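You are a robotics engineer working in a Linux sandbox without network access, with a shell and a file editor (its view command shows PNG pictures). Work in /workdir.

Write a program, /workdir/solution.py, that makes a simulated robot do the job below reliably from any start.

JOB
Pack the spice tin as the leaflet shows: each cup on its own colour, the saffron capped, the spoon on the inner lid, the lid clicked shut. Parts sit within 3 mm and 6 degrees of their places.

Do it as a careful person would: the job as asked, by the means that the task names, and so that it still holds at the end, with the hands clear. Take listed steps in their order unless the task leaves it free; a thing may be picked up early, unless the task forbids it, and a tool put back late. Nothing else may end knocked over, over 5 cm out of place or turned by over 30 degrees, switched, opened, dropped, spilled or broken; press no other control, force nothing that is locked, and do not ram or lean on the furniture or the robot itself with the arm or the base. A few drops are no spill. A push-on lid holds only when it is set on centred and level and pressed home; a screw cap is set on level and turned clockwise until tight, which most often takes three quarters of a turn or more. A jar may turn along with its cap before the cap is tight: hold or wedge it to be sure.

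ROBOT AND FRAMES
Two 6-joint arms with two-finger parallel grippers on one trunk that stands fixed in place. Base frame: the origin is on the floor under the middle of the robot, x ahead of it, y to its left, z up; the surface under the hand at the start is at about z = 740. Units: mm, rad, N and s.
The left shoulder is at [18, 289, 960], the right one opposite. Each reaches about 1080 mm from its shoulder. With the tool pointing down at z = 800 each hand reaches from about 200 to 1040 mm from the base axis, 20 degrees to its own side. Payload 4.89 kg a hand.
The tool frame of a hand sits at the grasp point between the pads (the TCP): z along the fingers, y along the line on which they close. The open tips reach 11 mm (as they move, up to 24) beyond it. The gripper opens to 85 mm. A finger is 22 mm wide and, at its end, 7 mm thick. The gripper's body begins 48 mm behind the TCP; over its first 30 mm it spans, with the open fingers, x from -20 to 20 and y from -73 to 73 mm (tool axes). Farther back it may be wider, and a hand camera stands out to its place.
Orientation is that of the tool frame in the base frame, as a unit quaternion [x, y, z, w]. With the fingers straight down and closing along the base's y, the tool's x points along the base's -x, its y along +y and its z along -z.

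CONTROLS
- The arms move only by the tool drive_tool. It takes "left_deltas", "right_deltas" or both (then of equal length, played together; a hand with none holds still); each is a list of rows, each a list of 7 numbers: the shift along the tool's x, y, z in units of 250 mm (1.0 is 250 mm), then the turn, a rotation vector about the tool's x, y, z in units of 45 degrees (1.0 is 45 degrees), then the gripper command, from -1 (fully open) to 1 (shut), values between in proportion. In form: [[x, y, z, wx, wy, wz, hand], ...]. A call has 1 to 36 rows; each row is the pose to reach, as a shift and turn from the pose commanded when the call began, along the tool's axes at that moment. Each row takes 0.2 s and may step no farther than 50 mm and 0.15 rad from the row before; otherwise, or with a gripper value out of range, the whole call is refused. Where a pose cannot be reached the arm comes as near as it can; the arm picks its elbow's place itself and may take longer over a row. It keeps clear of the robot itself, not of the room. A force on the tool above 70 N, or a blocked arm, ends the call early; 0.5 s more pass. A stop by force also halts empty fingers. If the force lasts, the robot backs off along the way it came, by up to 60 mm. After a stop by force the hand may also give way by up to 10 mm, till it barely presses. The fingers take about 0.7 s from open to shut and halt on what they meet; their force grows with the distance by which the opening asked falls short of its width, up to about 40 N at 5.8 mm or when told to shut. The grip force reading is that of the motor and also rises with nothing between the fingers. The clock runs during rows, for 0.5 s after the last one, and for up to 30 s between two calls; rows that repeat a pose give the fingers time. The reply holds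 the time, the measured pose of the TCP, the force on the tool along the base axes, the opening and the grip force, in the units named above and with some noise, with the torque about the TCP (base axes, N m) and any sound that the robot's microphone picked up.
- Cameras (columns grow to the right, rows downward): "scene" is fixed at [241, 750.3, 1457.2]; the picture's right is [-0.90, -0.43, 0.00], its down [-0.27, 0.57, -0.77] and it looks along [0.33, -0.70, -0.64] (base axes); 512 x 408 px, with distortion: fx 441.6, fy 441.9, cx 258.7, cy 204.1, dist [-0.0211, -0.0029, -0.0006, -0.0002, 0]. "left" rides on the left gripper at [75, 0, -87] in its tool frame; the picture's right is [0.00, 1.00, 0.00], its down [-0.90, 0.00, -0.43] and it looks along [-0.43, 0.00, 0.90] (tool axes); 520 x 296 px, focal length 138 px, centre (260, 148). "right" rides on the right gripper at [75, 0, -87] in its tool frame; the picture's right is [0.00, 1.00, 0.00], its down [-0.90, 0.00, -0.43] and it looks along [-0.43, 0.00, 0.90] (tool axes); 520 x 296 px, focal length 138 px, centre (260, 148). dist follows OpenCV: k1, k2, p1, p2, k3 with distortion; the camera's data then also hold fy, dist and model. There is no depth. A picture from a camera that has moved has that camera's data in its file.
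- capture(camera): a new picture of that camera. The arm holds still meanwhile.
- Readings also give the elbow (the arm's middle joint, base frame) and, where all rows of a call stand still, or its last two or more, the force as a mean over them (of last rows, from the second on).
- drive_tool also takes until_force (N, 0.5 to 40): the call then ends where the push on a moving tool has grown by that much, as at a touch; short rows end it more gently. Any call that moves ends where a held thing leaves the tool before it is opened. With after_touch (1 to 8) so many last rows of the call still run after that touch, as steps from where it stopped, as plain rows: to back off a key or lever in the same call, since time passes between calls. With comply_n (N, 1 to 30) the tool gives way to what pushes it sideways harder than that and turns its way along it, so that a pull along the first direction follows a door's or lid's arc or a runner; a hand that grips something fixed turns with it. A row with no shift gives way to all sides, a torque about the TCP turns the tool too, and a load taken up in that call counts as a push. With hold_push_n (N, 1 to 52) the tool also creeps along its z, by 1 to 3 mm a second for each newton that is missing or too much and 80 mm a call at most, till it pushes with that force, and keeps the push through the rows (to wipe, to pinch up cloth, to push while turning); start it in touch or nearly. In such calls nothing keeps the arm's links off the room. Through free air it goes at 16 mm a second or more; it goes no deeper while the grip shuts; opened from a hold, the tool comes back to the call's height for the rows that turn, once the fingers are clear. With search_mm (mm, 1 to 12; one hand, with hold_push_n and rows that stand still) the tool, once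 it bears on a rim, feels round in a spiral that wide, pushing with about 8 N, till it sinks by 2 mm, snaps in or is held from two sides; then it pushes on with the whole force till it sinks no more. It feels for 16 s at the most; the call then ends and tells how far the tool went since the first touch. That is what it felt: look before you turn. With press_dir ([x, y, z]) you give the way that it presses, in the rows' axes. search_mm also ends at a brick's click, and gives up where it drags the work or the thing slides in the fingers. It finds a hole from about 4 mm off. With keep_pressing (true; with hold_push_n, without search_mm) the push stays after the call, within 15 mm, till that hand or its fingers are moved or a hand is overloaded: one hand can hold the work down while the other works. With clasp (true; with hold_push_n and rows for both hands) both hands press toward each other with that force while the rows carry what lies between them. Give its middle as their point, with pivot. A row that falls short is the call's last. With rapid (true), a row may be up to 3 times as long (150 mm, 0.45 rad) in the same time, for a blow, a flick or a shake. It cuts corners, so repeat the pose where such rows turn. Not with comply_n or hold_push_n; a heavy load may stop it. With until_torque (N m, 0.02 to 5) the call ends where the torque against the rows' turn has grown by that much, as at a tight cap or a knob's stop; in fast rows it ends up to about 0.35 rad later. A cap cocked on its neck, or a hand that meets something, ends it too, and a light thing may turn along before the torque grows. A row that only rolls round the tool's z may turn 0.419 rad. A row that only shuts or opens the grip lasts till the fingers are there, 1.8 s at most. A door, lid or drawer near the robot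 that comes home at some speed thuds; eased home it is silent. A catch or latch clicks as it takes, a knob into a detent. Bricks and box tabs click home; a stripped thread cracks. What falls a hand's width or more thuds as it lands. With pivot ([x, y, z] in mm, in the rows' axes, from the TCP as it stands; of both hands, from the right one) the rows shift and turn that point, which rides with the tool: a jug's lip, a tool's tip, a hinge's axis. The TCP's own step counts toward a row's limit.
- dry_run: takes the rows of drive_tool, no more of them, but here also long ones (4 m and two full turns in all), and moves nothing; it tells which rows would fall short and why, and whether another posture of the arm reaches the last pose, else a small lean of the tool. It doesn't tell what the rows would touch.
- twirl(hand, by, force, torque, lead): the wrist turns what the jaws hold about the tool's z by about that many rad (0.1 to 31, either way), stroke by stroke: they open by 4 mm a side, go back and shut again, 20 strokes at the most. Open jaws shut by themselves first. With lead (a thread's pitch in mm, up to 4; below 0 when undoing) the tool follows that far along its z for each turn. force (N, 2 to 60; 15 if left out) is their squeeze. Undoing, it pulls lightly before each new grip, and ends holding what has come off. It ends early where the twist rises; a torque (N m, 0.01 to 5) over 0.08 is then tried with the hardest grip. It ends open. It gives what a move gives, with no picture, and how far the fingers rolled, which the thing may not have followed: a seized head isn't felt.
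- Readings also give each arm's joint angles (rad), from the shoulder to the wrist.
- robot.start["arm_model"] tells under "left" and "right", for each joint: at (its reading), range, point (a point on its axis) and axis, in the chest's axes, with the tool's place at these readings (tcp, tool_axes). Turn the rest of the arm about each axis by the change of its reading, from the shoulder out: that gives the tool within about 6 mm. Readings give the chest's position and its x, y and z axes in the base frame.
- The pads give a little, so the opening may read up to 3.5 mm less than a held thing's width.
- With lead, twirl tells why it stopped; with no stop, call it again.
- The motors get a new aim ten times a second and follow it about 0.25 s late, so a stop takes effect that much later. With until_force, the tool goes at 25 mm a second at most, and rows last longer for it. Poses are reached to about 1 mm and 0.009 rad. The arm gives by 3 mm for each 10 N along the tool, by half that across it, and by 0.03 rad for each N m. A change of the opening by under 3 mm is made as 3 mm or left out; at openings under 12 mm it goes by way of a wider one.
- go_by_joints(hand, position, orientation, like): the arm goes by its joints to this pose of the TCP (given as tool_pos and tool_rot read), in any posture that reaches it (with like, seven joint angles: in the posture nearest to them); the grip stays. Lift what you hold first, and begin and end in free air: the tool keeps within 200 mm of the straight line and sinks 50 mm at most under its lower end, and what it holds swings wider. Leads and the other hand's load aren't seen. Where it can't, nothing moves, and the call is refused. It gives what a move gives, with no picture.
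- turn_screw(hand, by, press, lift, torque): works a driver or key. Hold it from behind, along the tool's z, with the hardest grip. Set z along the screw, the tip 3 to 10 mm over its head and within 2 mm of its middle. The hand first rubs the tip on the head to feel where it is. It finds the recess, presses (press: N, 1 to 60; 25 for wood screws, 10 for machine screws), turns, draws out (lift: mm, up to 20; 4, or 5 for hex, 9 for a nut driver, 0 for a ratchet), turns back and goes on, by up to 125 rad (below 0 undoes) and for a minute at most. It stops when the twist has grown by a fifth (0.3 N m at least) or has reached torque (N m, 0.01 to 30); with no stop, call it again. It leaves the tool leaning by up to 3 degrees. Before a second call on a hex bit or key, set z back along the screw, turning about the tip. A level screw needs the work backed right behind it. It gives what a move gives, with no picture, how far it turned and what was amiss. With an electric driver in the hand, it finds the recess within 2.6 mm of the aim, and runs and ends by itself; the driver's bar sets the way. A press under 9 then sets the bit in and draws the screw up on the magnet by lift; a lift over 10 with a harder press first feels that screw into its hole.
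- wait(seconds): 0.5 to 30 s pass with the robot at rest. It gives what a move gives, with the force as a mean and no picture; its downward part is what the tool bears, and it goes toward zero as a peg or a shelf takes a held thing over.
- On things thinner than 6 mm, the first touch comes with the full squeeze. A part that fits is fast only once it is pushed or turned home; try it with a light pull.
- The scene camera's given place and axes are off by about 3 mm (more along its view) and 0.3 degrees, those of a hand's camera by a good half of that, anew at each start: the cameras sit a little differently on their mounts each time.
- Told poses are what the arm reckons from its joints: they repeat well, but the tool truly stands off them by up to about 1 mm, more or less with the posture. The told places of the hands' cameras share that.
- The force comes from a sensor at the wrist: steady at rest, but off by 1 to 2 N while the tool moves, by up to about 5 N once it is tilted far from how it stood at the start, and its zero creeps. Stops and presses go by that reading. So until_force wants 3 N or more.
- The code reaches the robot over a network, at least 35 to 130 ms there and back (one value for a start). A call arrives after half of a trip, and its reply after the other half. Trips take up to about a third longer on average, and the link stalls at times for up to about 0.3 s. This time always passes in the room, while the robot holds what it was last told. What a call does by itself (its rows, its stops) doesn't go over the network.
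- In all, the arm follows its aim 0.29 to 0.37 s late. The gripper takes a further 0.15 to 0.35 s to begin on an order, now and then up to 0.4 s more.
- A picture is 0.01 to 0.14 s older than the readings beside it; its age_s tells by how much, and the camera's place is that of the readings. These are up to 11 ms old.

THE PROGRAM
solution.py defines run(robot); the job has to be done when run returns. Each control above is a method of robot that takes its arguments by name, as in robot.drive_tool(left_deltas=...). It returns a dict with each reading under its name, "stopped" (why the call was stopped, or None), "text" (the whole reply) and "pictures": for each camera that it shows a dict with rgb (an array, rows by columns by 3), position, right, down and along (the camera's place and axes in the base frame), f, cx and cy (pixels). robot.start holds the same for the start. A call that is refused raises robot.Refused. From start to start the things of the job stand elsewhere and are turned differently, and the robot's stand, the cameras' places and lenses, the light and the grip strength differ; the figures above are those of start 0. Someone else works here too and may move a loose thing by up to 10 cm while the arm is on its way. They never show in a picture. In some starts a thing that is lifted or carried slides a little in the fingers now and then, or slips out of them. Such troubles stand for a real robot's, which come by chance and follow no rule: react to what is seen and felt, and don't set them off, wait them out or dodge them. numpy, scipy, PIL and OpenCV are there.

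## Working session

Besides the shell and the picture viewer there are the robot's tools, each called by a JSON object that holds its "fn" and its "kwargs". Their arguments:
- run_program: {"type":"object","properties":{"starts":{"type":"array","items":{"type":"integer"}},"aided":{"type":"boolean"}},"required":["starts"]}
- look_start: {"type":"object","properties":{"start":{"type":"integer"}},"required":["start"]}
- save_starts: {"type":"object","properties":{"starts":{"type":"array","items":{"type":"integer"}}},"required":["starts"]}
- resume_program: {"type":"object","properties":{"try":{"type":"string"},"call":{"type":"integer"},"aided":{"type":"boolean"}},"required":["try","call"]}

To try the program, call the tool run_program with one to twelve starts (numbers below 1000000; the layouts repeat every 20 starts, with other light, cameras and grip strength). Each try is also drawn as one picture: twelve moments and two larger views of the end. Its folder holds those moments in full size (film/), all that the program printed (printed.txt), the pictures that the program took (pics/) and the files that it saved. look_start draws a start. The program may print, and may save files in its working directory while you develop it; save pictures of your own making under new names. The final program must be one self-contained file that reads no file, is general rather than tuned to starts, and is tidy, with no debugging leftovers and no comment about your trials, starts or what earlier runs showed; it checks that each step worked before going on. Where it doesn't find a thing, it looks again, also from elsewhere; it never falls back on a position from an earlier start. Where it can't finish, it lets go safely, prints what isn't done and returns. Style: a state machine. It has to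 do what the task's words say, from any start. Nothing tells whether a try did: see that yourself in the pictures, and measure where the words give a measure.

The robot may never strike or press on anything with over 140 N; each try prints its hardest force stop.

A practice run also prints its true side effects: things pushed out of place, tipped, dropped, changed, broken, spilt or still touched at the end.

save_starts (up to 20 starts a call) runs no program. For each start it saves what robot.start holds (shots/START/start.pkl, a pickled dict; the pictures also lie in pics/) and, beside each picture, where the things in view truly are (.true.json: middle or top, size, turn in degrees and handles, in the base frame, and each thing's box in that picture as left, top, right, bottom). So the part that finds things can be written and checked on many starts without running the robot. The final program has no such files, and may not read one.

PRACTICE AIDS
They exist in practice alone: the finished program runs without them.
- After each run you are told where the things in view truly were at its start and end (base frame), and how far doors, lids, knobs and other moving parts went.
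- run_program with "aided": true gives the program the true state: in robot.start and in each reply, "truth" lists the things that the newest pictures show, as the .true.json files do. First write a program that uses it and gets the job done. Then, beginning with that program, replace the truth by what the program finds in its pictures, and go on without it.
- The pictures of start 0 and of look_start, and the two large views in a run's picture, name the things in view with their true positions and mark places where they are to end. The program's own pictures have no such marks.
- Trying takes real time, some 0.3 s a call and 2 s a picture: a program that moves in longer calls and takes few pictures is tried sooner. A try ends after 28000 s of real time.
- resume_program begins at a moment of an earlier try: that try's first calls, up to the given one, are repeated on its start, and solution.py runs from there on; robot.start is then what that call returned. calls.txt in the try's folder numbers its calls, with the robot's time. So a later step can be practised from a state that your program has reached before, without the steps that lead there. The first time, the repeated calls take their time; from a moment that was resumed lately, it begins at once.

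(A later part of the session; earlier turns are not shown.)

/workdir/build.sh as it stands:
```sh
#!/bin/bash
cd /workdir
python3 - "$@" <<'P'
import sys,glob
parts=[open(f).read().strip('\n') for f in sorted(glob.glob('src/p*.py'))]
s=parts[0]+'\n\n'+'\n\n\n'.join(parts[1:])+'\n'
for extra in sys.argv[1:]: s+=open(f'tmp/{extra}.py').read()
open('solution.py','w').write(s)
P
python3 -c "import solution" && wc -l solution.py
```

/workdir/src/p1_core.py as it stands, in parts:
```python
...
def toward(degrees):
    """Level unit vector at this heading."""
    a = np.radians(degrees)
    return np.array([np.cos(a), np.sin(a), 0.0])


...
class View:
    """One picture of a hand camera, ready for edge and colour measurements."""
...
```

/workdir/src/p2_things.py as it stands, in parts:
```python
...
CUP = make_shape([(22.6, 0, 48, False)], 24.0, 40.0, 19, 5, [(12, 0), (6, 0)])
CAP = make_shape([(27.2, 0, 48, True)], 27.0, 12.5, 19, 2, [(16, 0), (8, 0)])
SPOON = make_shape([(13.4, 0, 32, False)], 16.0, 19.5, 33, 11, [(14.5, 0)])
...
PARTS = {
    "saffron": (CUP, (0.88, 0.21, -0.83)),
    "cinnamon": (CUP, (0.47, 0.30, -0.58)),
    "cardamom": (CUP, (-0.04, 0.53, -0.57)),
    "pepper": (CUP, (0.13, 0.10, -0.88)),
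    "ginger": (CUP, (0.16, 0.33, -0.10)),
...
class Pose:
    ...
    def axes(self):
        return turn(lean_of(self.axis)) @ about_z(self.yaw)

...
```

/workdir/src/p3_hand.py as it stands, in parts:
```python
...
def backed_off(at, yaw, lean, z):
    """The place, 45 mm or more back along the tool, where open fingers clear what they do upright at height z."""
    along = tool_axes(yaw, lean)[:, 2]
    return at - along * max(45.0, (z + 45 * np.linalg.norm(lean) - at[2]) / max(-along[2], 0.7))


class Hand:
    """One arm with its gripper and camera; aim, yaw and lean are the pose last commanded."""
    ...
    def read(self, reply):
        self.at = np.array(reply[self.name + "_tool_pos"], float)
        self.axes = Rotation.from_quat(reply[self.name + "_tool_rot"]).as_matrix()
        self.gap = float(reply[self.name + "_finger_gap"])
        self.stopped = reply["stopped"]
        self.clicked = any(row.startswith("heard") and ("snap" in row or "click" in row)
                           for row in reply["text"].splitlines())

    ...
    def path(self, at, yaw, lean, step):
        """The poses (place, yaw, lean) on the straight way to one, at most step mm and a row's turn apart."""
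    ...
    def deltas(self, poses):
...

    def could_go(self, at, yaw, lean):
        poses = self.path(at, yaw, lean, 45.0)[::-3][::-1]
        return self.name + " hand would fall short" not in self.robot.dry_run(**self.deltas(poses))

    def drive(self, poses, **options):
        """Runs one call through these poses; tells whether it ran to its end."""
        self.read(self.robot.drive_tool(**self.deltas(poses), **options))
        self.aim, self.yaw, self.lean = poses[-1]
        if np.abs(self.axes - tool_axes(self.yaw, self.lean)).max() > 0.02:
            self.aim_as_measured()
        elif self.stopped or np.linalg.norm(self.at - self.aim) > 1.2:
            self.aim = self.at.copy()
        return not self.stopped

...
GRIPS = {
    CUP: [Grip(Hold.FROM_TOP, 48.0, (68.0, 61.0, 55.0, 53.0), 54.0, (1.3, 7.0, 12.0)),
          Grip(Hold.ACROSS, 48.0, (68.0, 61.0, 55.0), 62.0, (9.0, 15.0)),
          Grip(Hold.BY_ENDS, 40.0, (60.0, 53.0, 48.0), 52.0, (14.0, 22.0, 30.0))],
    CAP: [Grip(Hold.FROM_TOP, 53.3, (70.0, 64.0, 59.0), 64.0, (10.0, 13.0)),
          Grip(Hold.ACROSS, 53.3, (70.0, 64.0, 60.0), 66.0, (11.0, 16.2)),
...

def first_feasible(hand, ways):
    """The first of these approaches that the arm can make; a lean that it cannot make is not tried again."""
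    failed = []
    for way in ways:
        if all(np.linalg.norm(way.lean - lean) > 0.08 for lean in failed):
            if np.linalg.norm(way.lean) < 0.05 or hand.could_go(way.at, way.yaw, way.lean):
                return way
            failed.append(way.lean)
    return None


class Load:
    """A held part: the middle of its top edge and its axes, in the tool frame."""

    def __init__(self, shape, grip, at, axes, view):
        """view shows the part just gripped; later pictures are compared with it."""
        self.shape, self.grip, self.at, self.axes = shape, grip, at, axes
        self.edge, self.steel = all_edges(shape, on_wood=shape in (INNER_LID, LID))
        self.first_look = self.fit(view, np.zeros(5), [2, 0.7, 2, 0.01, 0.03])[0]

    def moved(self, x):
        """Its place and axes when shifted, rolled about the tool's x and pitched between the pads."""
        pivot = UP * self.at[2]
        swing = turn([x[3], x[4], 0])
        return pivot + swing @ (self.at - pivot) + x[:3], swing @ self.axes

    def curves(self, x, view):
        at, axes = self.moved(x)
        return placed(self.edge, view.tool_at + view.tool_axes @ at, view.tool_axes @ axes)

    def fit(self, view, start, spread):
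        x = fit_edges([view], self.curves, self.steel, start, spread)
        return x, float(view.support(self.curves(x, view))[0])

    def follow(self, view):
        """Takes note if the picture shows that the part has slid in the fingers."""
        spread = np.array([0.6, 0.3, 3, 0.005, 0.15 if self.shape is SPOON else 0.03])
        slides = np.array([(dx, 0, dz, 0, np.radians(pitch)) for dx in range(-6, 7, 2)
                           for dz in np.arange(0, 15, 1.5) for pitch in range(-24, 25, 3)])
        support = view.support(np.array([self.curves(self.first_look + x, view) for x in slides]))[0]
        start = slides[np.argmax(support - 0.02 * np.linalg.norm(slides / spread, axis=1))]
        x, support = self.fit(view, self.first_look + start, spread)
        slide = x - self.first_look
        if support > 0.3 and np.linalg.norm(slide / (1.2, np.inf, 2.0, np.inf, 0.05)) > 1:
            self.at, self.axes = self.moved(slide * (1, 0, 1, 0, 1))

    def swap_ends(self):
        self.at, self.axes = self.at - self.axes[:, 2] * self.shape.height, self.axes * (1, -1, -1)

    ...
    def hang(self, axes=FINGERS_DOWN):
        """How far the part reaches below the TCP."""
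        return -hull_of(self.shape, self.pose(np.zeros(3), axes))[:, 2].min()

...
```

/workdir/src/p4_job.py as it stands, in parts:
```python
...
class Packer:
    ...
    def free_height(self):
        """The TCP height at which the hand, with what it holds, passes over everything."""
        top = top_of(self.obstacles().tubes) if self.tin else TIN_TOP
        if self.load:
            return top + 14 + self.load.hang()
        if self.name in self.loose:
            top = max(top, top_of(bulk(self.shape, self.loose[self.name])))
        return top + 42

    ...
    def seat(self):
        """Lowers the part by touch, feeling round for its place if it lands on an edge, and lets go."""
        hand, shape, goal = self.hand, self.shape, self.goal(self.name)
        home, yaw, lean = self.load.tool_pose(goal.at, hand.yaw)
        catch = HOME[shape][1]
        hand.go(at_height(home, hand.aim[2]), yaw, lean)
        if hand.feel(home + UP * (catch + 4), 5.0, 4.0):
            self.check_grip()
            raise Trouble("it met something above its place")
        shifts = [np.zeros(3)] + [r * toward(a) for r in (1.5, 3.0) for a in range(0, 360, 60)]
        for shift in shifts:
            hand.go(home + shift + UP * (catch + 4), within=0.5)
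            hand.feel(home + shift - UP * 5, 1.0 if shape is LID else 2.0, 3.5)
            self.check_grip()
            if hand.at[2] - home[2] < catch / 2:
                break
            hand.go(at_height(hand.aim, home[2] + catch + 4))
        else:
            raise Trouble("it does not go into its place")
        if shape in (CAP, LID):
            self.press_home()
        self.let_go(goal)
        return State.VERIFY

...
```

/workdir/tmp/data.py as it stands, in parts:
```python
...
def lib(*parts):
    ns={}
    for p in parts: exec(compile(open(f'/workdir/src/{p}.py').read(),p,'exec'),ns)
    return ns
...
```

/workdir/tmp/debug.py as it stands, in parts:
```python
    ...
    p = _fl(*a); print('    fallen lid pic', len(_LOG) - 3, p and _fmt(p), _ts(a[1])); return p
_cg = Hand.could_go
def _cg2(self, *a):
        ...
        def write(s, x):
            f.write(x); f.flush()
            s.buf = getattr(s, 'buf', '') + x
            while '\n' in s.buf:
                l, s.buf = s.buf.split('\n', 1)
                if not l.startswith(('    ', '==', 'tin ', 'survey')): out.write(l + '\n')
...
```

```bash
cd /workdir && kill -- -$(cat /tmp/bash_jobs.1000/280a923a080d/pid); sleep 3; python3 - <<'E'
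import pickle,numpy as np
C=pickle.load(open('tmp/slides.pkl','rb'))
keep=[dict(c,k=k) for k,c in enumerate(C) if k>=20 and (np.linalg.norm(c['d'])>2.5 or k>=270)]
pickle.dump(keep,open('tmp/slides2.pkl','wb')); print(len(keep))
E
cat > tmp/t_slide.py <<'E'
import sys,pickle; sys.path.insert(0,'tmp')
from data import lib
ns=lib('p0_head','p1_core','p2_things','p2z_fallen','p3_hand'); globals().update(ns)
np.set_printoptions(precision=1,suppress=True)
C=pickle.load(open('tmp/slides2.pkl','rb'))
def evaluate(follow,only=None):
    for c in C:
        if only and not only(c): continue
        sh=PARTS[c['name']][0]
        V=[View(l['pic'],l['gap'],l['mount']) for l in c['logs']]
        load=Load(sh,GRIPS[sh][0],c['load'][0].copy(),c['load'][1].copy(),V[0])
        follow(load,V[1]); d=load.at-c['load'][0]; p=np.degrees(Rotation.from_matrix(load.axes@c['load'][1].T).as_rotvec()[1])
        if np.linalg.norm(c['d'])>2.5 or np.abs(d).max()>0: print(c['k'],c['run'],c['name'],'true',c['d'],c['tilts'],'est',d,'pitch %.1f'%p,'  <<<' if abs(d[0]-c['d'][0])>1.8 or abs(d[2]-c['d'][2])>2.5 or abs(p)>2.5 else '',flush=True)
if __name__=='__main__': evaluate(Load.follow)
E
time timeout 300 python3 tmp/t_slide.py
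```

```text
132
65 013_start16 cardamom true [-0.5  0.2  4.3] (0, 1) est [0.2 0.  3.4] pitch -1.1 
141 015_start47 saffron true [0.5 0.5 7.2] (0, 3) est [-0.1  0.   7.6] pitch -0.0 
154 015_start48 ginger true [-0.9  0.8 11.6] (0, 0) est [ 0.1  0.  11.6] pitch 0.7 
165 015_start49 ginger true [ 4.1 -0.8 13. ] (0, 0) est [ 4.2  0.  12.4] pitch -0.5 
199 015_start52 turmeric true [ 0.4 -0.2  5. ] (17, 0) est [-0.2  0.   6. ] pitch -0.7 
200 015_start52 sugar true [-0.2  0.2  3.2] (0, 1) est [-0.   0.   2.3] pitch -0.9 
221 015_start58 saffron true [0.  0.  5.6] (0, 0) est [-0.2  0.   5. ] pitch 1.0 
232 017_start62 cardamom true [-0.2 -0.2  5.1] (0, 0) est [-0.1  0.   5. ] pitch 0.8 
275 021_start104 pepper true [-1.  -1.  12.2] (0, 0) est [-0.1  0.  11.7] pitch 0.9 
277 021_start104 turmeric true [-3.   0.3 12.1] (0, 0) est [-0.1 -0.   8.4] pitch 2.9   <<<
287 021_start107 pepper true [ 0.1 -0.2 13.7] (20, 2) est [ 0.4  0.  11.7] pitch -1.3 
290 021_start107 sugar true [-0.4 -0.2 -0.5] (0, 0) est [-1.8  0.   0.6] pitch -0.4 
309 021_start111 pepper true [0.1 0.4 5.4] (0, 0) est [0.2 0.  5.7] pitch -0.8 
310 021_start111 ginger true [ 0.2  0.4 -0.2] (0, 0) est [ 0. -0. -2.] pitch -2.1 
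314 021_start111 spoon true [0.2 0.6 1.8] (1, 2) est [0.1 0.  3.1] pitch -2.8   <<<
318 021_start112 cinnamon true [ 0.3 -0.3  2.9] (0, 0) est [-0.2  0.   2.3] pitch 1.2 
321 021_start112 ginger true [-0.6 -0.6  0.2] (0, 0) est [ 0.4  0.  -1.3] pitch -2.5   <<<
349 021_start116 saffron true [ 0.  -0.1  2.7] (0, 0) est [-0.1 -0.   2.5] pitch 0.8 
352 021_start116 cardamom true [-1.   0.1 11.8] (0, 0) est [-0.1  0.  10.2] pitch 3.0   <<<
354 021_start116 ginger true [14.   0.4 12.1] (0, 0) est [0. 0. 0.] pitch 0.0   <<<
357 021_start116 sugar true [ 0.5 -0.2 -0.5] (0, 0) est [ 1.   0.  -0.7] pitch -3.2   <<<
366 021_start117 ginger true [-0.4 -0.3  0.4] (0, 0) est [ 0.4  0.  -2.2] pitch -1.3   <<<
370 021_start117 spoon true [-0.1 -0.2  0.3] (0, 0) est [ 0.3  0.  -3.6] pitch -4.8   <<<
377 021_start118 ginger true [-0.2  0.2  0.1] (19, 2) est [ 0.2 -0.  -1.7] pitch -2.6   <<<
379 021_start118 sugar true [-0.7  0.5  0.1] (0, 1) est [ 0.2  0.  -2. ] pitch -1.3 
393 021_start119 lid true [0.2 0.1 2.5] (0, 2) est [-0.3  0.   2.9] pitch 0.3 
real	0m10.217s
user	0m10.116s
sys	0m0.220s
```

```bash
cd /workdir && cat > tmp/t_slide2.py <<'E'
from t_slide import *
def run(sx,sz,sp,first_p,pen,verbose=False,dup=False):
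    E=[]
    for c in C:
        sh=PARTS[c['name']][0]
        if sh is not CUP and sh is not CAP: continue
        V=[View(l['pic'],l['gap'],l['mount']) for l in c['logs']]
        self=Load(sh,GRIPS[sh][0],c['load'][0].copy(),c['load'][1].copy(),V[0]); view=V[1]
        self.first_look=self.fit(V[0],np.zeros(5),[2,0.7,2,0.01,first_p])[0]
        spread = np.array([sx, 0.3, sz, 0.005, sp])
        slides = np.array([(dx, 0, dz, 0, 0) for dx in np.arange(-18, 19, 1.5) for dz in np.arange(0, 18, 1.5)])
        support = view.support(np.array([self.curves(self.first_look + x, view) for x in slides]))[0]
        start = slides[np.argmax(support - pen * np.linalg.norm(slides*(2,1,1,1,1), axis=1))]
        x, support = self.fit(view, self.first_look + start, spread)
        d=x-self.first_look; e=d[:3]-c['d']
        E.append((np.linalg.norm(c['d'])>2.5,e[0],e[2],d[0],d[2]))
        if verbose and (np.linalg.norm(c['d'])>2.5 or abs(d[0])>1.2 or abs(d[2])>2): print(c['k'],c['name'],c['d'],d[:3],start[:3],'%.2f'%support)
    E=np.array(E); s=E[:,0]>0
    print(sx,sz,sp,first_p,pen,'slid rms x %.2f z %.2f max %.1f %.1f | still rms x %.2f z %.2f max %.1f %.1f'%(*np.sqrt((E[s,1:3]**2).mean(0)),*np.abs(E[s,1:3]).max(0),*np.sqrt((E[~s,3:5]**2).mean(0)),*np.abs(E[~s,3:5]).max(0)),flush=True)
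if __name__=='__main__':
    for a in eval(sys.argv[1]): run(*a)
E
cd tmp && cp -n /dev/null /dev/null; cd ..; PYTHONPATH=tmp timeout 500 python3 tmp/t_slide2.py "[(0.6,3,0.003,0.003,0.003),(2,3,0.003,0.003,0.003),(2,3,0.003,0.03,0.003),(1,2,0.003,0.003,0.005,True)]"
```

```text
Traceback (most recent call last):
  File "/workdir/tmp/t_slide2.py", line 1, in <module>
    from t_slide import *
  File "/workdir/tmp/t_slide.py", line 3, in <module>
    ns=lib('p0_head','p1_core','p2_things','p2z_fallen','p3_hand'); globals().update(ns)
  File "/workdir/tmp/data.py", line 4, in lib
    for p in parts: exec(compile(open(f'/workdir/src/{p}.py').read(),p,'exec'),ns)
                    ~~~~^^^^^^^^^^^^^^^^^^^^^^^^^^^^^^^^^^^^^^^^^^^^^^^^^^^^^^^^^^
  File "p0_head", line 9, in <module>
ModuleNotFoundError: No module named 'cv2'
```

```bash
cd /workdir && timeout 500 python3 tmp/t_slide2.py "[(0.6,3,0.003,0.003,0.003),(2,3,0.003,0.003,0.003),(2,3,0.003,0.03,0.003),(1,2,0.003,0.003,0.005,True)]"
```

```text
0.6 3 0.003 0.003 0.003 slid rms x 0.95 z 1.38 max 1.8 3.6 | still rms x 0.83 z 1.18 max 2.3 3.1
2 3 0.003 0.003 0.003 slid rms x 0.95 z 1.37 max 1.7 3.5 | still rms x 1.13 z 1.58 max 3.6 4.1
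2 3 0.003 0.03 0.003 slid rms x 0.95 z 1.35 max 1.7 3.5 | still rms x 1.11 z 1.54 max 3.6 4.1
65 cardamom [-0.5  0.2  4.3] [1.3 0.1 2.1] [1.5 0.  1.5] 0.83
141 saffron [0.5 0.5 7.2] [-0.1  0.   7.6] [0.  0.  7.5] 0.95
154 ginger [-0.9  0.8 11.6] [-0.3 -0.2 12.2] [ 0.  0. 12.] 0.90
165 ginger [ 4.1 -0.8 13. ] [ 4.6  0.  11.8] [ 4.5  0.  12. ] 0.86
199 turmeric [ 0.4 -0.2  5. ] [ 0.  -0.   5.6] [0. 0. 6.] 0.83
200 sugar [-0.2  0.2  3.2] [0.5 0.5 1.4] [0. 0. 3.] 0.74
221 saffron [0.  0.  5.6] [-0.8 -0.   5.8] [0.  0.  4.5] 0.93
232 cardamom [-0.2 -0.2  5.1] [-0.5 -0.1  5.6] [0.  0.  4.5] 0.88
273 cinnamon [-0.   0.1 -0.2] [-1.3  0.   0.9] [0. 0. 0.] 0.96
275 pepper [-1.  -1.  12.2] [-0.5 -0.2 12.2] [ 0.   0.  10.5] 0.94
276 ginger [ 0.7  0.9 -0. ] [ 1.4  0.2 -2.6] [0. 0. 0.] 0.78
277 turmeric [-3.   0.3 12.1] [-1.9 -0.3 11. ] [-1.5  0.  10.5] 0.89
287 pepper [ 0.1 -0.2 13.7] [ 1.4 -0.3 10.1] [1.5 0.  9. ] 0.97
296 cinnamon [-0.1  0.2 -0.4] [-2.   0.   1.4] [-1.5  0.   1.5] 0.95
298 pepper [ 0.5 -0.  -0.2] [ 1.4 -0.2 -1.2] [0. 0. 0.] 0.90
299 ginger [-0.4  0.1  0.4] [ 0.5 -0.2 -2.1] [0. 0. 0.] 0.76
301 sugar [-0.4 -0.6 -0.3] [ 1.6  0.3 -2.8] [0. 0. 0.] 0.75
307 cinnamon [ 0.3 -0.5 -0.3] [-1.6 -0.   1.3] [0. 0. 0.] 0.95
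309 pepper [0.1 0.4 5.4] [ 0.7 -0.2  5. ] [0. 0. 6.] 0.93
310 ginger [ 0.2  0.4 -0.2] [ 0.6 -0.4 -2.1] [0.  0.  1.5] 0.83
312 sugar [-0.6 -0.2 -0.5] [ 1.1  0.5 -2.5] [0. 0. 0.] 0.78
318 cinnamon [ 0.3 -0.3  2.9] [-0.8  0.1  3.1] [0.  0.  1.5] 0.93
321 ginger [-0.6 -0.6  0.2] [ 1.7  0.  -2.8] [0. 0. 0.] 0.80
323 sugar [ 0.   0.1 -0.2] [ 0.9  0.6 -2.1] [0. 0. 0.] 0.81
340 cinnamon [-0.9  0.4  0.7] [-1.4 -0.2  1.1] [0. 0. 0.] 0.95
345 sugar [ 0.3 -0.5  0.1] [ 1.7 -0.2 -2.3] [0. 0. 0.] 0.72
349 saffron [ 0.  -0.1  2.7] [-0.6 -0.2  3.1] [0.  0.  1.5] 0.92
351 cinnamon [ 0.2 -0.4 -0.4] [-1.8  0.   1.3] [-1.5  0.   1.5] 0.93
352 cardamom [-1.   0.1 11.8] [-2.   0.  12.9] [-1.5  0.  12. ] 0.86
354 ginger [14.   0.4 12.1] [15.1  0.5 10.7] [15.  0. 12.] 0.81
355 ginger [ 0.9  0.1 -0.1] [ 0.8 -0.1 -2.3] [0. 0. 0.] 0.81
357 sugar [ 0.5 -0.2 -0.5] [ 3.   0.4 -3.5] [0. 0. 0.] 0.83
363 cinnamon [ 0.2 -0.7 -0.4] [-1.9  0.   1.6] [0. 0. 0.] 0.96
366 ginger [-0.4 -0.3  0.4] [ 1.1 -0.  -3.3] [0. 0. 0.] 0.83
377 ginger [-0.2  0.2  0.1] [ 1.7  0.3 -3.5] [0. 0. 0.] 0.77
378 turmeric [ 0.2 -0.  -0.4] [-1.6  0.2  1.3] [-1.5  0.   1.5] 0.85
379 sugar [-0.7  0.5  0.1] [ 0.6  0.1 -2.6] [-1.5  0.   0. ] 0.77
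385 cinnamon [0.3 1.2 0.2] [-1.7  0.1  1.5] [-1.5  0.   1.5] 0.95
387 pepper [-0.1 -1.   0.7] [ 1.4 -0.1 -1.3] [0. 0. 0.] 0.93
1 2 0.003 0.003 0.005 slid rms x 0.90 z 1.33 max 1.7 3.6 | still rms x 0.95 z 1.34 max 3.0 3.5
```

```bash
cd /workdir && python3 - <<'E'
p='src/p3_hand.py'; s=open(p).read()
old=s[s.index("    def follow(self, view):"):s.index("    def swap_ends")]
new='''    def follow(self, view):
        """Takes note if the picture shows that the part has slid in the fingers."""
        pitches = np.radians(range(-24, 25, 3) if self.shape is SPOON else [0])
        # A picture hardly tells a small slide along the pads from one towards the tips, which is the likelier.
        sideways = [dx for dx in range(-18, 19) if not 0 < abs(dx) < 3]
        slides = np.array([(dx, 0, dz, 0, pitch) for dx, dz, pitch in product(sideways, range(18), pitches)])
        support = view.support(np.array([self.curves(self.first_look + x, view) for x in slides]))[0]
        start = slides[np.argmax(support - np.abs(slides) @ (0.012, 0, 0.003, 0, 0.15))]
        x, support = self.fit(view, self.first_look + start, [0.05, 0.3, 3, 0.005, self.play])
        slide = x - self.first_look
        if support > 0.3 and np.linalg.norm(slide / (1.2, np.inf, 2.0, np.inf, 0.05)) > 1:
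            self.at, self.axes = self.moved(slide * (1, 0, 1, 0, 1))

'''
s=s.replace(old,new)
s=s.replace('''        self.first_look = self.fit(view, np.zeros(5), [2, 0.7, 2, 0.01, 0.03])[0]
''','''        # How far it may pitch: the pads hold a wall upright, but not a knob or a handle.
        self.play = {CUP: 0.003, CAP: 0.003, SPOON: 0.1}.get(shape, 0.03)
        self.first_look = self.fit(view, np.zeros(5), [2, 0.7, 2, 0.01, min(self.play, 0.03)])[0]
''')
open(p,'w').write(s)
E
time timeout 500 python3 tmp/t_slide.py
```

```text
65 013_start16 cardamom true [-0.5  0.2  4.3] (0, 1) est [0.  0.  3.4] pitch -0.1 
141 015_start47 saffron true [0.5 0.5 7.2] (0, 3) est [-0.   0.   7.5] pitch 0.0 
154 015_start48 ginger true [-0.9  0.8 11.6] (0, 0) est [-0.   0.  11.8] pitch 0.0 
165 015_start49 ginger true [ 4.1 -0.8 13. ] (0, 0) est [ 3.   0.  13.8] pitch -0.1 
199 015_start52 turmeric true [ 0.4 -0.2  5. ] (17, 0) est [0.  0.  5.6] pitch -0.0 
200 015_start52 sugar true [-0.2  0.2  3.2] (0, 1) est [0. 0. 2.] pitch -0.1 
221 015_start58 saffron true [0.  0.  5.6] (0, 0) est [-0.   0.   4.9] pitch 0.1 
232 017_start62 cardamom true [-0.2 -0.2  5.1] (0, 0) est [-0.   0.   5.1] pitch 0.1 
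275 021_start104 pepper true [-1.  -1.  12.2] (0, 0) est [-0.  -0.  11.7] pitch 0.1 
277 021_start104 turmeric true [-3.   0.3 12.1] (0, 0) est [-0.   0.   8.9] pitch 0.1   <<<
287 021_start107 pepper true [ 0.1 -0.2 13.7] (20, 2) est [ 0.   0.  11.9] pitch -0.1 
309 021_start111 pepper true [0.1 0.4 5.4] (0, 0) est [0.  0.  5.8] pitch -0.1 
314 021_start111 spoon true [0.2 0.6 1.8] (1, 2) est [-0.   0.   3.4] pitch -2.5 
318 021_start112 cinnamon true [ 0.3 -0.3  2.9] (0, 0) est [-0.   0.   2.3] pitch 0.1 
349 021_start116 saffron true [ 0.  -0.1  2.7] (0, 0) est [-0.   0.   2.5] pitch 0.1 
352 021_start116 cardamom true [-1.   0.1 11.8] (0, 0) est [-0.   0.  10.6] pitch 0.1 
354 021_start116 ginger true [14.   0.4 12.1] (0, 0) est [14.   0.  12.4] pitch -0.1 
370 021_start117 spoon true [-0.1 -0.2  0.3] (0, 0) est [-0.1 -0.  -1.3] pitch -3.7   <<<
379 021_start118 sugar true [-0.7  0.5  0.1] (0, 1) est [ 0. -0. -2.] pitch -0.1 
393 021_start119 lid true [0.2 0.1 2.5] (0, 2) est [-0.   0.   2.8] pitch -0.2 
real	0m11.482s
user	0m11.286s
sys	0m0.355s
```

```bash
cd /workdir && python3 - <<'E'
p='src/p4_job.py'; s=open(p).read()
s=s.replace("return top + 14 + self.load.hang()","return top + 18 + self.load.hang()")
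s=s.replace('''        shifts = [np.zeros(3)] + [r * toward(a) for r in (1.5, 3.0) for a in range(0, 360, 60)]
''','''        # The pads centre the part between them, so its place is least sure along them.
        shifts = [np.zeros(3)] + [r * toward(yaw + a) for r, count in ((1.5, 6), (3.0, 6), (4.5, 2))
                                  for a in (0, 180, 60, 240, 120, 300)[:count]]
''')
open(p,'w').write(s)
E
cat > tmp/dry.py <<'E'


def run(robot):
    h = Hand(robot, "right")
    h.opening = 68
    np.set_printoptions(precision=2, suppress=True)
    print(h.at, h.yaw, np.degrees(h.lean), robot.start["right_joint angles"] if "right_joint angles" in robot.start else '')
    at = np.array([431.4, -339.4, 788.2])
    poses = h.path(at, None, None, 4.0)
    print(robot.dry_run(**h.deltas(poses))["text"])
    r = robot.drive_tool(**h.deltas(poses), until_force=5)
    print([l for l in r["text"].splitlines() if not l.startswith(("left", "chest"))])
E
./build.sh dry
```

```text
1742 solution.py
```

{"fn": "resume_program", "kwargs": {"try": "021_start108", "call": 250}}

```text
start 108: the program ran to its end; ended at 438 s after 2 calls; force stops 0; side effects: none; picture: runs/022_start108/film.png
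truly, at the start (base frame, mm): turmeric cup middle [440.0, -339.0, 767.0], turned 82.0 degrees; ginger cup middle [471.0, 103.0, 770.0], turned 66.0 degrees; pepper cup middle [458.0, -256.0, 770.0], turned -1.0 degrees; cardamom cup middle [451.0, 259.0, 770.0], turned 37.0 degrees; cinnamon cup middle [432.0, -481.0, 765.0], turned 17.0 degrees; sugar cup middle [770.0, 30.0, 770.0], turned -83.0 degrees; saffron cup middle [438.0, -91.0, 767.0], turned 56.0 degrees; flat inner lid middle [710.0, -425.0, 758.0], turned 69.0 degrees; spice spoon middle [453.0, 10.0, 760.0], turned 140.0 degrees; small cup lid middle [770.0, -210.0, 756.0], turned 90.0 degrees; spice tin lid middle [712.0, 214.0, 779.0], turned 166.0 degrees; spice tin middle [640.0, -90.0, 779.0], turned -90.0 degrees; spice board middle [635.0, -90.0, 745.0], turned -90.0 degrees
truly, at the end (base frame, mm): turmeric cup middle [440.0, -339.0, 767.0], turned 82.0 degrees; ginger cup middle [608.0, -145.0, 774.0], turned 121.0 degrees; pepper cup middle [671.0, -145.0, 774.0], turned -86.0 degrees; cardamom cup middle [703.0, -89.0, 774.0], turned 32.0 degrees; cinnamon cup middle [671.0, -34.0, 774.0], turned -4.0 degrees; sugar cup middle [770.0, 30.0, 770.0], turned -83.0 degrees; saffron cup middle [641.0, -89.0, 774.0], turned 144.0 degrees; flat inner lid middle [710.0, -425.0, 758.0], turned 69.0 degrees; spice spoon middle [453.0, 10.0, 760.0], turned 140.0 degrees; small cup lid middle [641.0, -89.0, 790.0], turned 91.0 degrees; spice tin lid middle [712.0, 214.0, 779.0], turned 166.0 degrees; spice tin middle [640.0, -90.0, 779.0], turned -90.0 degrees; spice board middle [635.0, -90.0, 745.0], turned -90.0 degrees
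[ 399.2 -337.4  860.3] 89.83416573223013 [ -1.26 -24.41   0.  ] [-0.202, -0.168, 0.0, 2.784, 3.039, 1.51, -1.758]
right hand would fall short: row 3, 4, 5, 6, 7, 8, 9, 10, 11, 12, 13, 14, 15, 16, 17, 18, 19, 20 (row 3: the arm would meet the robot's body; short by 6.0 mm and 0.0 rad; another posture of the arm reaches the last pose)
['t: 437.9', 'right_tool_pos: [401.6, -337.6, 854.8]', 'right_tool_rot: [-0.69, 0.692, -0.156, 0.141]', 'right_ft_force: [-0.5, -1.4, -0.6]', 'right_wrist_torque: [0.14, -0.1, 0.08]', 'right_finger_gap: 68.0', 'right_grip_force: 0.0', 'right_joint angles: [-0.201, -0.127, 0.0, 2.786, 3.079, 1.51, -1.756]', 'right_elbow: [8.0, -401.9, 1382.0]', "right hand out of reach, approached as far as the arm can: row 3 (row 3: the arm would meet the robot's body; short by 6.0 mm and 0.0 rad)", "right joints allow a turn about the tool's z of: [4.712, -1.222]"]
```

```bash
cd /workdir && python3 - <<'E'
p='src/p3_hand.py'; s=open(p).read()
old=s[s.index("    def could_go("):s.index("    def drive(self")]
new='''    def could_approach(self, at, yaw, lean):
        """Whether the arm can come to this pose along the tool."""
        back = backed_off(at, yaw, lean, self.aim[2])
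        poses = self.path(back, yaw, lean, 45.0)[::-3][::-1] + [(p, yaw, lean) for p in np.linspace(back, at, 12)]
        return self.name + " hand would fall short" not in self.robot.dry_run(**self.deltas(poses))

'''
s=s.replace(old,new)
old=s[s.index("def first_feasible("):s.index("class Load:")]
new='''def first_feasible(hand, ways):
    """The first of these approaches that the arm can make; none is tried that is much like a failed one."""
    failed = []
    for way in ways:
        if all(np.linalg.norm(way.lean - other.lean) > 0.08 or abs(way.yaw - other.yaw) > 50 for other in failed):
            if np.linalg.norm(way.lean) < 0.05 or hand.could_approach(way.at, way.yaw, way.lean):
                return way
            failed.append(way)
    return None


'''
s=s.replace(old,new); open(p,'w').write(s)
p='tmp/debug.py'; s=open(p).read()
s=s.replace("Hand.could_go","Hand.could_approach"); open(p,'w').write(s)
E
./build.sh debug
```

```text
1834 solution.py
```

{"fn": "run_program", "kwargs": {"starts": [128,120,122,123,125,126,129,130,135,124,136,133], "aided": true}}

```text
start 128: the program ran to its end; ended at 846 s after 465 calls; force stops 0; side effects: none; picture: runs/023_start128/film.png
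truly, at the start (base frame, mm): turmeric cup middle [440.0, -339.0, 767.0], turned 82.0 degrees; ginger cup middle [471.0, 103.0, 770.0], turned 66.0 degrees; pepper cup middle [458.0, -256.0, 770.0], turned -1.0 degrees; cardamom cup middle [451.0, 259.0, 770.0], turned 37.0 degrees; cinnamon cup middle [432.0, -481.0, 765.0], turned 17.0 degrees; sugar cup middle [770.0, 30.0, 770.0], turned -83.0 degrees; saffron cup middle [438.0, -91.0, 767.0], turned 56.0 degrees; flat inner lid middle [710.0, -425.0, 758.0], turned 69.0 degrees; spice spoon middle [453.0, 10.0, 760.0], turned 140.0 degrees; small cup lid middle [770.0, -210.0, 756.0], turned 90.0 degrees; spice tin lid middle [712.0, 214.0, 779.0], turned 166.0 degrees; spice tin middle [640.0, -90.0, 779.0], turned -90.0 degrees; spice board middle [635.0, -90.0, 745.0], turned -90.0 degrees; spice tin leaflet middle [988.0, -18.0, 873.0], turned -86.0 degrees
truly, at the end (base frame, mm): spice tin lid middle [640.0, -89.0, 825.0], turned 166.0 degrees
The tin is packed and shut.

start 120: the program ran to its end; ended at 808 s after 460 calls; force stops 0; side effects: none; picture: runs/023_start120/film.png
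truly, at the start (base frame, mm): turmeric cup middle [482.0, -313.0, 766.0], turned -79.0 degrees; ginger cup middle [535.0, 274.0, 770.0], turned -98.0 degrees; pepper cup middle [519.0, -396.0, 770.0], turned 22.0 degrees; cardamom cup middle [560.0, 355.0, 770.0], turned -89.0 degrees; cinnamon cup middle [639.0, -415.0, 766.0], turned 12.0 degrees; sugar cup middle [835.0, 158.0, 770.0], turned 69.0 degrees; saffron cup middle [486.0, 383.0, 766.0], turned -1.0 degrees; flat inner lid middle [745.0, -265.0, 758.0], turned -90.0 degrees; spice spoon middle [527.0, -56.0, 760.0], turned 31.0 degrees; small cup lid middle [511.0, 28.0, 756.0], turned -109.0 degrees; spice tin lid middle [741.0, 349.0, 779.0], turned -67.0 degrees; spice tin middle [690.0, 10.0, 779.0], turned -90.0 degrees; spice board middle [685.0, 10.0, 745.0], turned -90.0 degrees
truly, at the end (base frame, mm): spice tin lid middle [690.0, 11.0, 825.0], turned -66.0 degrees
The tin is packed and shut.

start 122: the program ran to its end; ended at 771 s after 432 calls; force stops 0; side effects: none; picture: runs/023_start122/film.png
truly, at the start (base frame, mm): turmeric cup middle [536.0, -174.0, 770.0], turned 104.0 degrees; ginger cup middle [530.0, 150.0, 770.0], turned -108.0 degrees; pepper cup middle [502.0, -74.0, 770.0], turned -26.0 degrees; cardamom cup middle [525.0, 410.0, 770.0], turned -171.0 degrees; cinnamon cup middle [541.0, -274.0, 770.0], turned -51.0 degrees; sugar cup middle [820.0, 180.0, 770.0], turned -83.0 degrees; saffron cup middle [526.0, 272.0, 770.0], turned -94.0 degrees; flat inner lid middle [748.0, -287.0, 758.0], turned -58.0 degrees; spice spoon middle [540.0, 10.0, 760.0], turned -171.0 degrees; small cup lid middle [820.0, -60.0, 756.0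], turned 90.0 degrees; spice tin lid middle [777.0, 438.0, 779.0], turned 54.0 degrees; spice tin middle [690.0, 60.0, 779.0], turned -90.0 degrees; spice board middle [685.0, 60.0, 745.0], turned -90.0 degrees
truly, at the end (base frame, mm): spice tin lid middle [690.0, 59.0, 825.0], turned 75.0 degrees
The tin is packed and shut.

start 123: the program ran to its end; ended at 871 s after 486 calls; force stops 0; side effects: none; picture: runs/023_start123/film.png
truly, at the start (base frame, mm): turmeric cup middle [481.0, -168.0, 765.0], turned -8.0 degrees; ginger cup middle [534.0, 87.0, 770.0], turned 1.0 degrees; pepper cup middle [560.0, -205.0, 770.0], turned -92.0 degrees; cardamom cup middle [543.0, 322.0, 770.0], turned -123.0 degrees; cinnamon cup middle [486.0, -325.0, 766.0], turned -71.0 degrees; sugar cup middle [820.0, 80.0, 770.0], turned -83.0 degrees; saffron cup middle [513.0, 178.0, 770.0], turned 40.0 degrees; flat inner lid middle [714.0, -323.0, 758.0], turned -170.0 degrees; spice spoon middle [689.0, 127.0, 760.0], turned -161.0 degrees; small cup lid middle [820.0, -160.0, 756.0], turned 90.0 degrees; spice tin lid middle [770.0, 340.0, 779.0], turned -40.0 degrees; spice tin middle [690.0, -40.0, 779.0], turned -90.0 degrees; spice board middle [685.0, -40.0, 745.0], turned -90.0 degrees
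truly, at the end (base frame, mm): spice tin lid middle [690.0, -40.0, 825.0], turned -41.0 degrees
saffron: the right hand was stopped: stopped in row 4 (right hand): the held thing left the tool; the commanded pose is now the measured one
lid: the left hand was stopped: stopped in row 5 (left hand): the held thing left the tool; the commanded pose is now the measured one
The tin is packed and shut.

start 125: the program ran to its end; ended at 724 s after 426 calls; force stops 0; side effects: none; picture: runs/023_start125/film.png
truly, at the start (base frame, mm): turmeric cup middle [571.0, -444.0, 770.0], turned 13.0 degrees; ginger cup middle [537.0, 100.0, 770.0], turned 144.0 degrees; pepper cup middle [483.0, -250.0, 766.0], turned -151.0 degrees; cardamom cup middle [510.0, 226.0, 770.0], turned -17.0 degrees; cinnamon cup middle [569.0, -305.0, 770.0], turned 100.0 degrees; sugar cup middle [544.0, 21.0, 770.0], turned -10.0 degrees; saffron cup middle [558.0, 385.0, 766.0], turned 53.0 degrees; flat inner lid middle [749.0, -331.0, 758.0], turned 81.0 degrees; spice spoon middle [526.0, -66.0, 760.0], turned -141.0 degrees; small cup lid middle [820.0, -160.0, 756.0], turned 90.0 degrees; spice tin lid middle [754.0, 273.0, 779.0], turned 76.0 degrees; spice tin middle [690.0, -40.0, 779.0], turned -90.0 degrees; spice board middle [685.0, -40.0, 745.0], turned -90.0 degrees
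truly, at the end (base frame, mm): spice tin lid middle [690.0, -40.0, 825.0], turned 76.0 degrees
The tin is packed and shut.

start 126: the program ran to its end; ended at 739 s after 421 calls; force stops 0; side effects: none; picture: runs/023_start126/film.png
truly, at the start (base frame, mm): turmeric cup middle [515.0, -151.0, 770.0], turned -17.0 degrees; ginger cup middle [505.0, 18.0, 770.0], turned 174.0 degrees; pepper cup middle [482.0, -47.0, 766.0], turned -85.0 degrees; cardamom cup middle [535.0, 298.0, 770.0], turned -17.0 degrees; cinnamon cup middle [506.0, -291.0, 770.0], turned -13.0 degrees; sugar cup middle [820.0, 230.0, 770.0], turned -83.0 degrees; saffron cup middle [533.0, 385.0, 770.0], turned -60.0 degrees; flat inner lid middle [728.0, -183.0, 758.0], turned 170.0 degrees; spice spoon middle [517.0, 214.0, 760.0], turned 119.0 degrees; small cup lid middle [820.0, -10.0, 756.0], turned 90.0 degrees; spice tin lid middle [729.0, 424.0, 779.0], turned -97.0 degrees; spice tin middle [690.0, 110.0, 779.0], turned -90.0 degrees; spice board middle [685.0, 110.0, 745.0], turned -90.0 degrees
truly, at the end (base frame, mm): spice tin lid middle [690.0, 109.0, 825.0], turned -94.0 degrees; wiper cage middle [720.0, -700.0, 775.0], turned -90.0 degrees
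The tin is packed and shut.

start 129: the program ran to its end; ended at 922 s after 499 calls; force stops 0; side effects: none; picture: runs/023_start129/film.png
truly, at the start (base frame, mm): turmeric cup middle [372.0, -81.0, 770.0], turned -98.0 degrees; ginger cup middle [368.0, 279.0, 770.0], turned -129.0 degrees; pepper cup middle [354.0, 0.0, 770.0], turned -111.0 degrees; cardamom cup middle [369.0, 530.0, 768.0], turned -117.0 degrees; cinnamon cup middle [392.0, -253.0, 770.0], turned 32.0 degrees; sugar cup middle [670.0, 230.0, 770.0], turned -83.0 degrees; saffron cup middle [423.0, 441.0, 770.0], turned -15.0 degrees; flat inner lid middle [602.0, -241.0, 758.0], turned -149.0 degrees; spice spoon middle [399.0, 139.0, 760.0], turned -99.0 degrees; small cup lid middle [670.0, -10.0, 756.0], turned 90.0 degrees; spice tin lid middle [597.0, 438.0, 779.0], turned 73.0 degrees; spice tin middle [540.0, 110.0, 779.0], turned -90.0 degrees; spice board middle [535.0, 110.0, 745.0], turned -90.0 degrees; spice tin leaflet middle [879.0, 192.0, 873.0], turned -87.0 degrees
truly, at the end (base frame, mm): spice tin lid middle [540.0, 110.0, 825.0], turned 71.0 degrees; wiper cage middle [570.0, -700.0, 775.0], turned -90.0 degrees; juice cup middle [515.0, -830.0, 780.0], turned -90.0 degrees
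ginger: the left hand was stopped: stopped in row 3 (left hand): the held thing left the tool; the commanded pose is now the measured one
lid: the left hand was stopped: stopped in row 5 (left hand): the held thing left the tool; the commanded pose is now the measured one
The tin is packed and shut.

start 130: the program ran to its end; ended at 757 s after 434 calls; force stops 0; side effects: none; picture: runs/023_start130/film.png
truly, at the start (base frame, mm): turmeric cup middle [598.0, -295.0, 770.0], turned 112.0 degrees; ginger cup middle [509.0, 125.0, 770.0], turned -41.0 degrees; pepper cup middle [503.0, -436.0, 770.0], turned -126.0 degrees; cardamom cup middle [512.0, 319.0, 770.0], turned 36.0 degrees; cinnamon cup middle [617.0, -465.0, 766.0], turned 26.0 degrees; sugar cup middle [820.0, 80.0, 770.0], turned -83.0 degrees; saffron cup middle [548.0, 48.0, 770.0], turned 173.0 degrees; flat inner lid middle [796.0, -387.0, 758.0], turned -102.0 degrees; spice spoon middle [505.0, -120.0, 760.0], turned 138.0 degrees; small cup lid middle [820.0, -160.0, 756.0], turned 90.0 degrees; spice tin lid middle [747.0, 300.0, 779.0], turned -62.0 degrees; spice tin middle [690.0, -40.0, 779.0], turned -90.0 degrees; spice board middle [685.0, -40.0, 745.0], turned -90.0 degrees
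truly, at the end (base frame, mm): spice tin lid middle [690.0, -40.0, 825.0], turned -62.0 degrees
The tin is packed and shut.

start 135: the program ran to its end; ended at 779 s after 433 calls; force stops 0; side effects: none; picture: runs/023_start135/film.png
truly, at the start (base frame, mm): turmeric cup middle [540.0, -181.0, 770.0], turned 70.0 degrees; ginger cup middle [525.0, 73.0, 770.0], turned 7.0 degrees; pepper cup middle [486.0, -67.0, 766.0], turned 32.0 degrees; cardamom cup middle [576.0, 371.0, 770.0], turned 0.0 degrees; cinnamon cup middle [548.0, -261.0, 770.0], turned -107.0 degrees; sugar cup middle [820.0, 230.0, 770.0], turned -83.0 degrees; saffron cup middle [484.0, 249.0, 766.0], turned -9.0 degrees; flat inner lid middle [757.0, -255.0, 758.0], turned 131.0 degrees; spice spoon middle [511.0, 161.0, 760.0], turned -54.0 degrees; small cup lid middle [820.0, -10.0, 756.0], turned 90.0 degrees; spice tin lid middle [753.0, 429.0, 779.0], turned -11.0 degrees; spice tin middle [690.0, 110.0, 779.0], turned -90.0 degrees; spice board middle [685.0, 110.0, 745.0], turned -90.0 degrees
truly, at the end (base frame, mm): spice tin lid middle [689.0, 109.0, 825.0], turned -7.0 degrees; wiper cage middle [720.0, -700.0, 775.0], turned -90.0 degrees
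The tin is packed and shut.

start 124: the program ran to its end; ended at 846 s after 476 calls; force stops 0; side effects: none; picture: runs/023_start124/film.png
truly, at the start (base frame, mm): turmeric cup middle [380.0, -194.0, 770.0], turned -24.0 degrees; ginger cup middle [401.0, 463.0, 770.0], turned -143.0 degrees; pepper cup middle [354.0, 17.0, 770.0], turned -106.0 degrees; cardamom cup middle [359.0, 373.0, 770.0], turned -147.0 degrees; cinnamon cup middle [477.0, -230.0, 770.0], turned 44.0 degrees; sugar cup middle [670.0, 180.0, 770.0], turned -83.0 degrees; saffron cup middle [334.0, 95.0, 766.0], turned -33.0 degrees; flat inner lid middle [631.0, -276.0, 758.0], turned 95.0 degrees; spice spoon middle [375.0, -44.0, 760.0], turned 177.0 degrees; small cup lid middle [670.0, -60.0, 756.0], turned 90.0 degrees; spice tin lid middle [593.0, 412.0, 779.0], turned 35.0 degrees; spice tin leaflet middle [863.0, 98.0, 873.0], turned -94.0 degrees; spice tin middle [540.0, 60.0, 779.0], turned -90.0 degrees; spice board middle [535.0, 60.0, 745.0], turned -90.0 degrees
truly, at the end (base frame, mm): spice tin lid middle [542.0, 60.0, 825.0], turned 34.0 degrees; wiper cage middle [570.0, -750.0, 775.0], turned -90.0 degrees
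spoon: the left hand was stopped: stopped in row 5 (left hand): the held thing left the tool; the commanded pose is now the measured one
The tin is packed and shut.

start 136: the program ran to its end; ended at 718 s after 422 calls; force stops 0; side effects: none; picture: runs/023_start136/film.png
truly, at the start (base frame, mm): turmeric cup middle [482.0, -133.0, 766.0], turned 175.0 degrees; ginger cup middle [525.0, 166.0, 770.0], turned -114.0 degrees; pepper cup middle [529.0, 63.0, 770.0], turned -73.0 degrees; cardamom cup middle [526.0, 446.0, 770.0], turned 148.0 degrees; cinnamon cup middle [548.0, -321.0, 770.0], turned 98.0 degrees; sugar cup middle [561.0, 247.0, 770.0], turned 64.0 degrees; saffron cup middle [641.0, 238.0, 770.0], turned 76.0 degrees; flat inner lid middle [704.0, -322.0, 758.0], turned -171.0 degrees; spice spoon middle [745.0, 259.0, 760.0], turned 126.0 degrees; small cup lid middle [820.0, -60.0, 756.0], turned 90.0 degrees; spice tin lid middle [754.0, 435.0, 779.0], turned -3.0 degrees; spice tin middle [690.0, 60.0, 779.0], turned -90.0 degrees; spice board middle [685.0, 60.0, 745.0], turned -90.0 degrees
truly, at the end (base frame, mm): spice tin lid middle [690.0, 60.0, 825.0], turned -7.0 degrees
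The tin is packed and shut.

start 133: the program ran to its end; ended at 837 s after 474 calls; force stops 0; side effects: none; picture: runs/023_start133/film.png
truly, at the start (base frame, mm): turmeric cup middle [332.0, -233.0, 766.0], turned 19.0 degrees; ginger cup middle [363.0, 178.0, 770.0], turned 45.0 degrees; pepper cup middle [450.0, -233.0, 770.0], turned -171.0 degrees; cardamom cup middle [358.0, 355.0, 770.0], turned 105.0 degrees; cinnamon cup middle [362.0, -36.0, 770.0], turned -133.0 degrees; sugar cup middle [670.0, 130.0, 770.0], turned -83.0 degrees; saffron cup middle [367.0, 274.0, 770.0], turned -161.0 degrees; flat inner lid middle [598.0, -294.0, 758.0], turned -90.0 degrees; spice spoon middle [385.0, 85.0, 760.0], turned 48.0 degrees; small cup lid middle [670.0, -110.0, 756.0], turned 90.0 degrees; spice tin lid middle [590.0, 295.0, 779.0], turned 90.0 degrees; spice tin middle [540.0, 10.0, 779.0], turned -90.0 degrees; spice tin leaflet middle [869.0, 73.0, 873.0], turned -86.0 degrees; spice board middle [535.0, 10.0, 745.0], turned -90.0 degrees
truly, at the end (base frame, mm): spice tin lid middle [540.0, 10.0, 825.0], turned 88.0 degrees; wiper cage middle [570.0, -800.0, 775.0], turned -90.0 degrees
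The tin is packed and shut.
```

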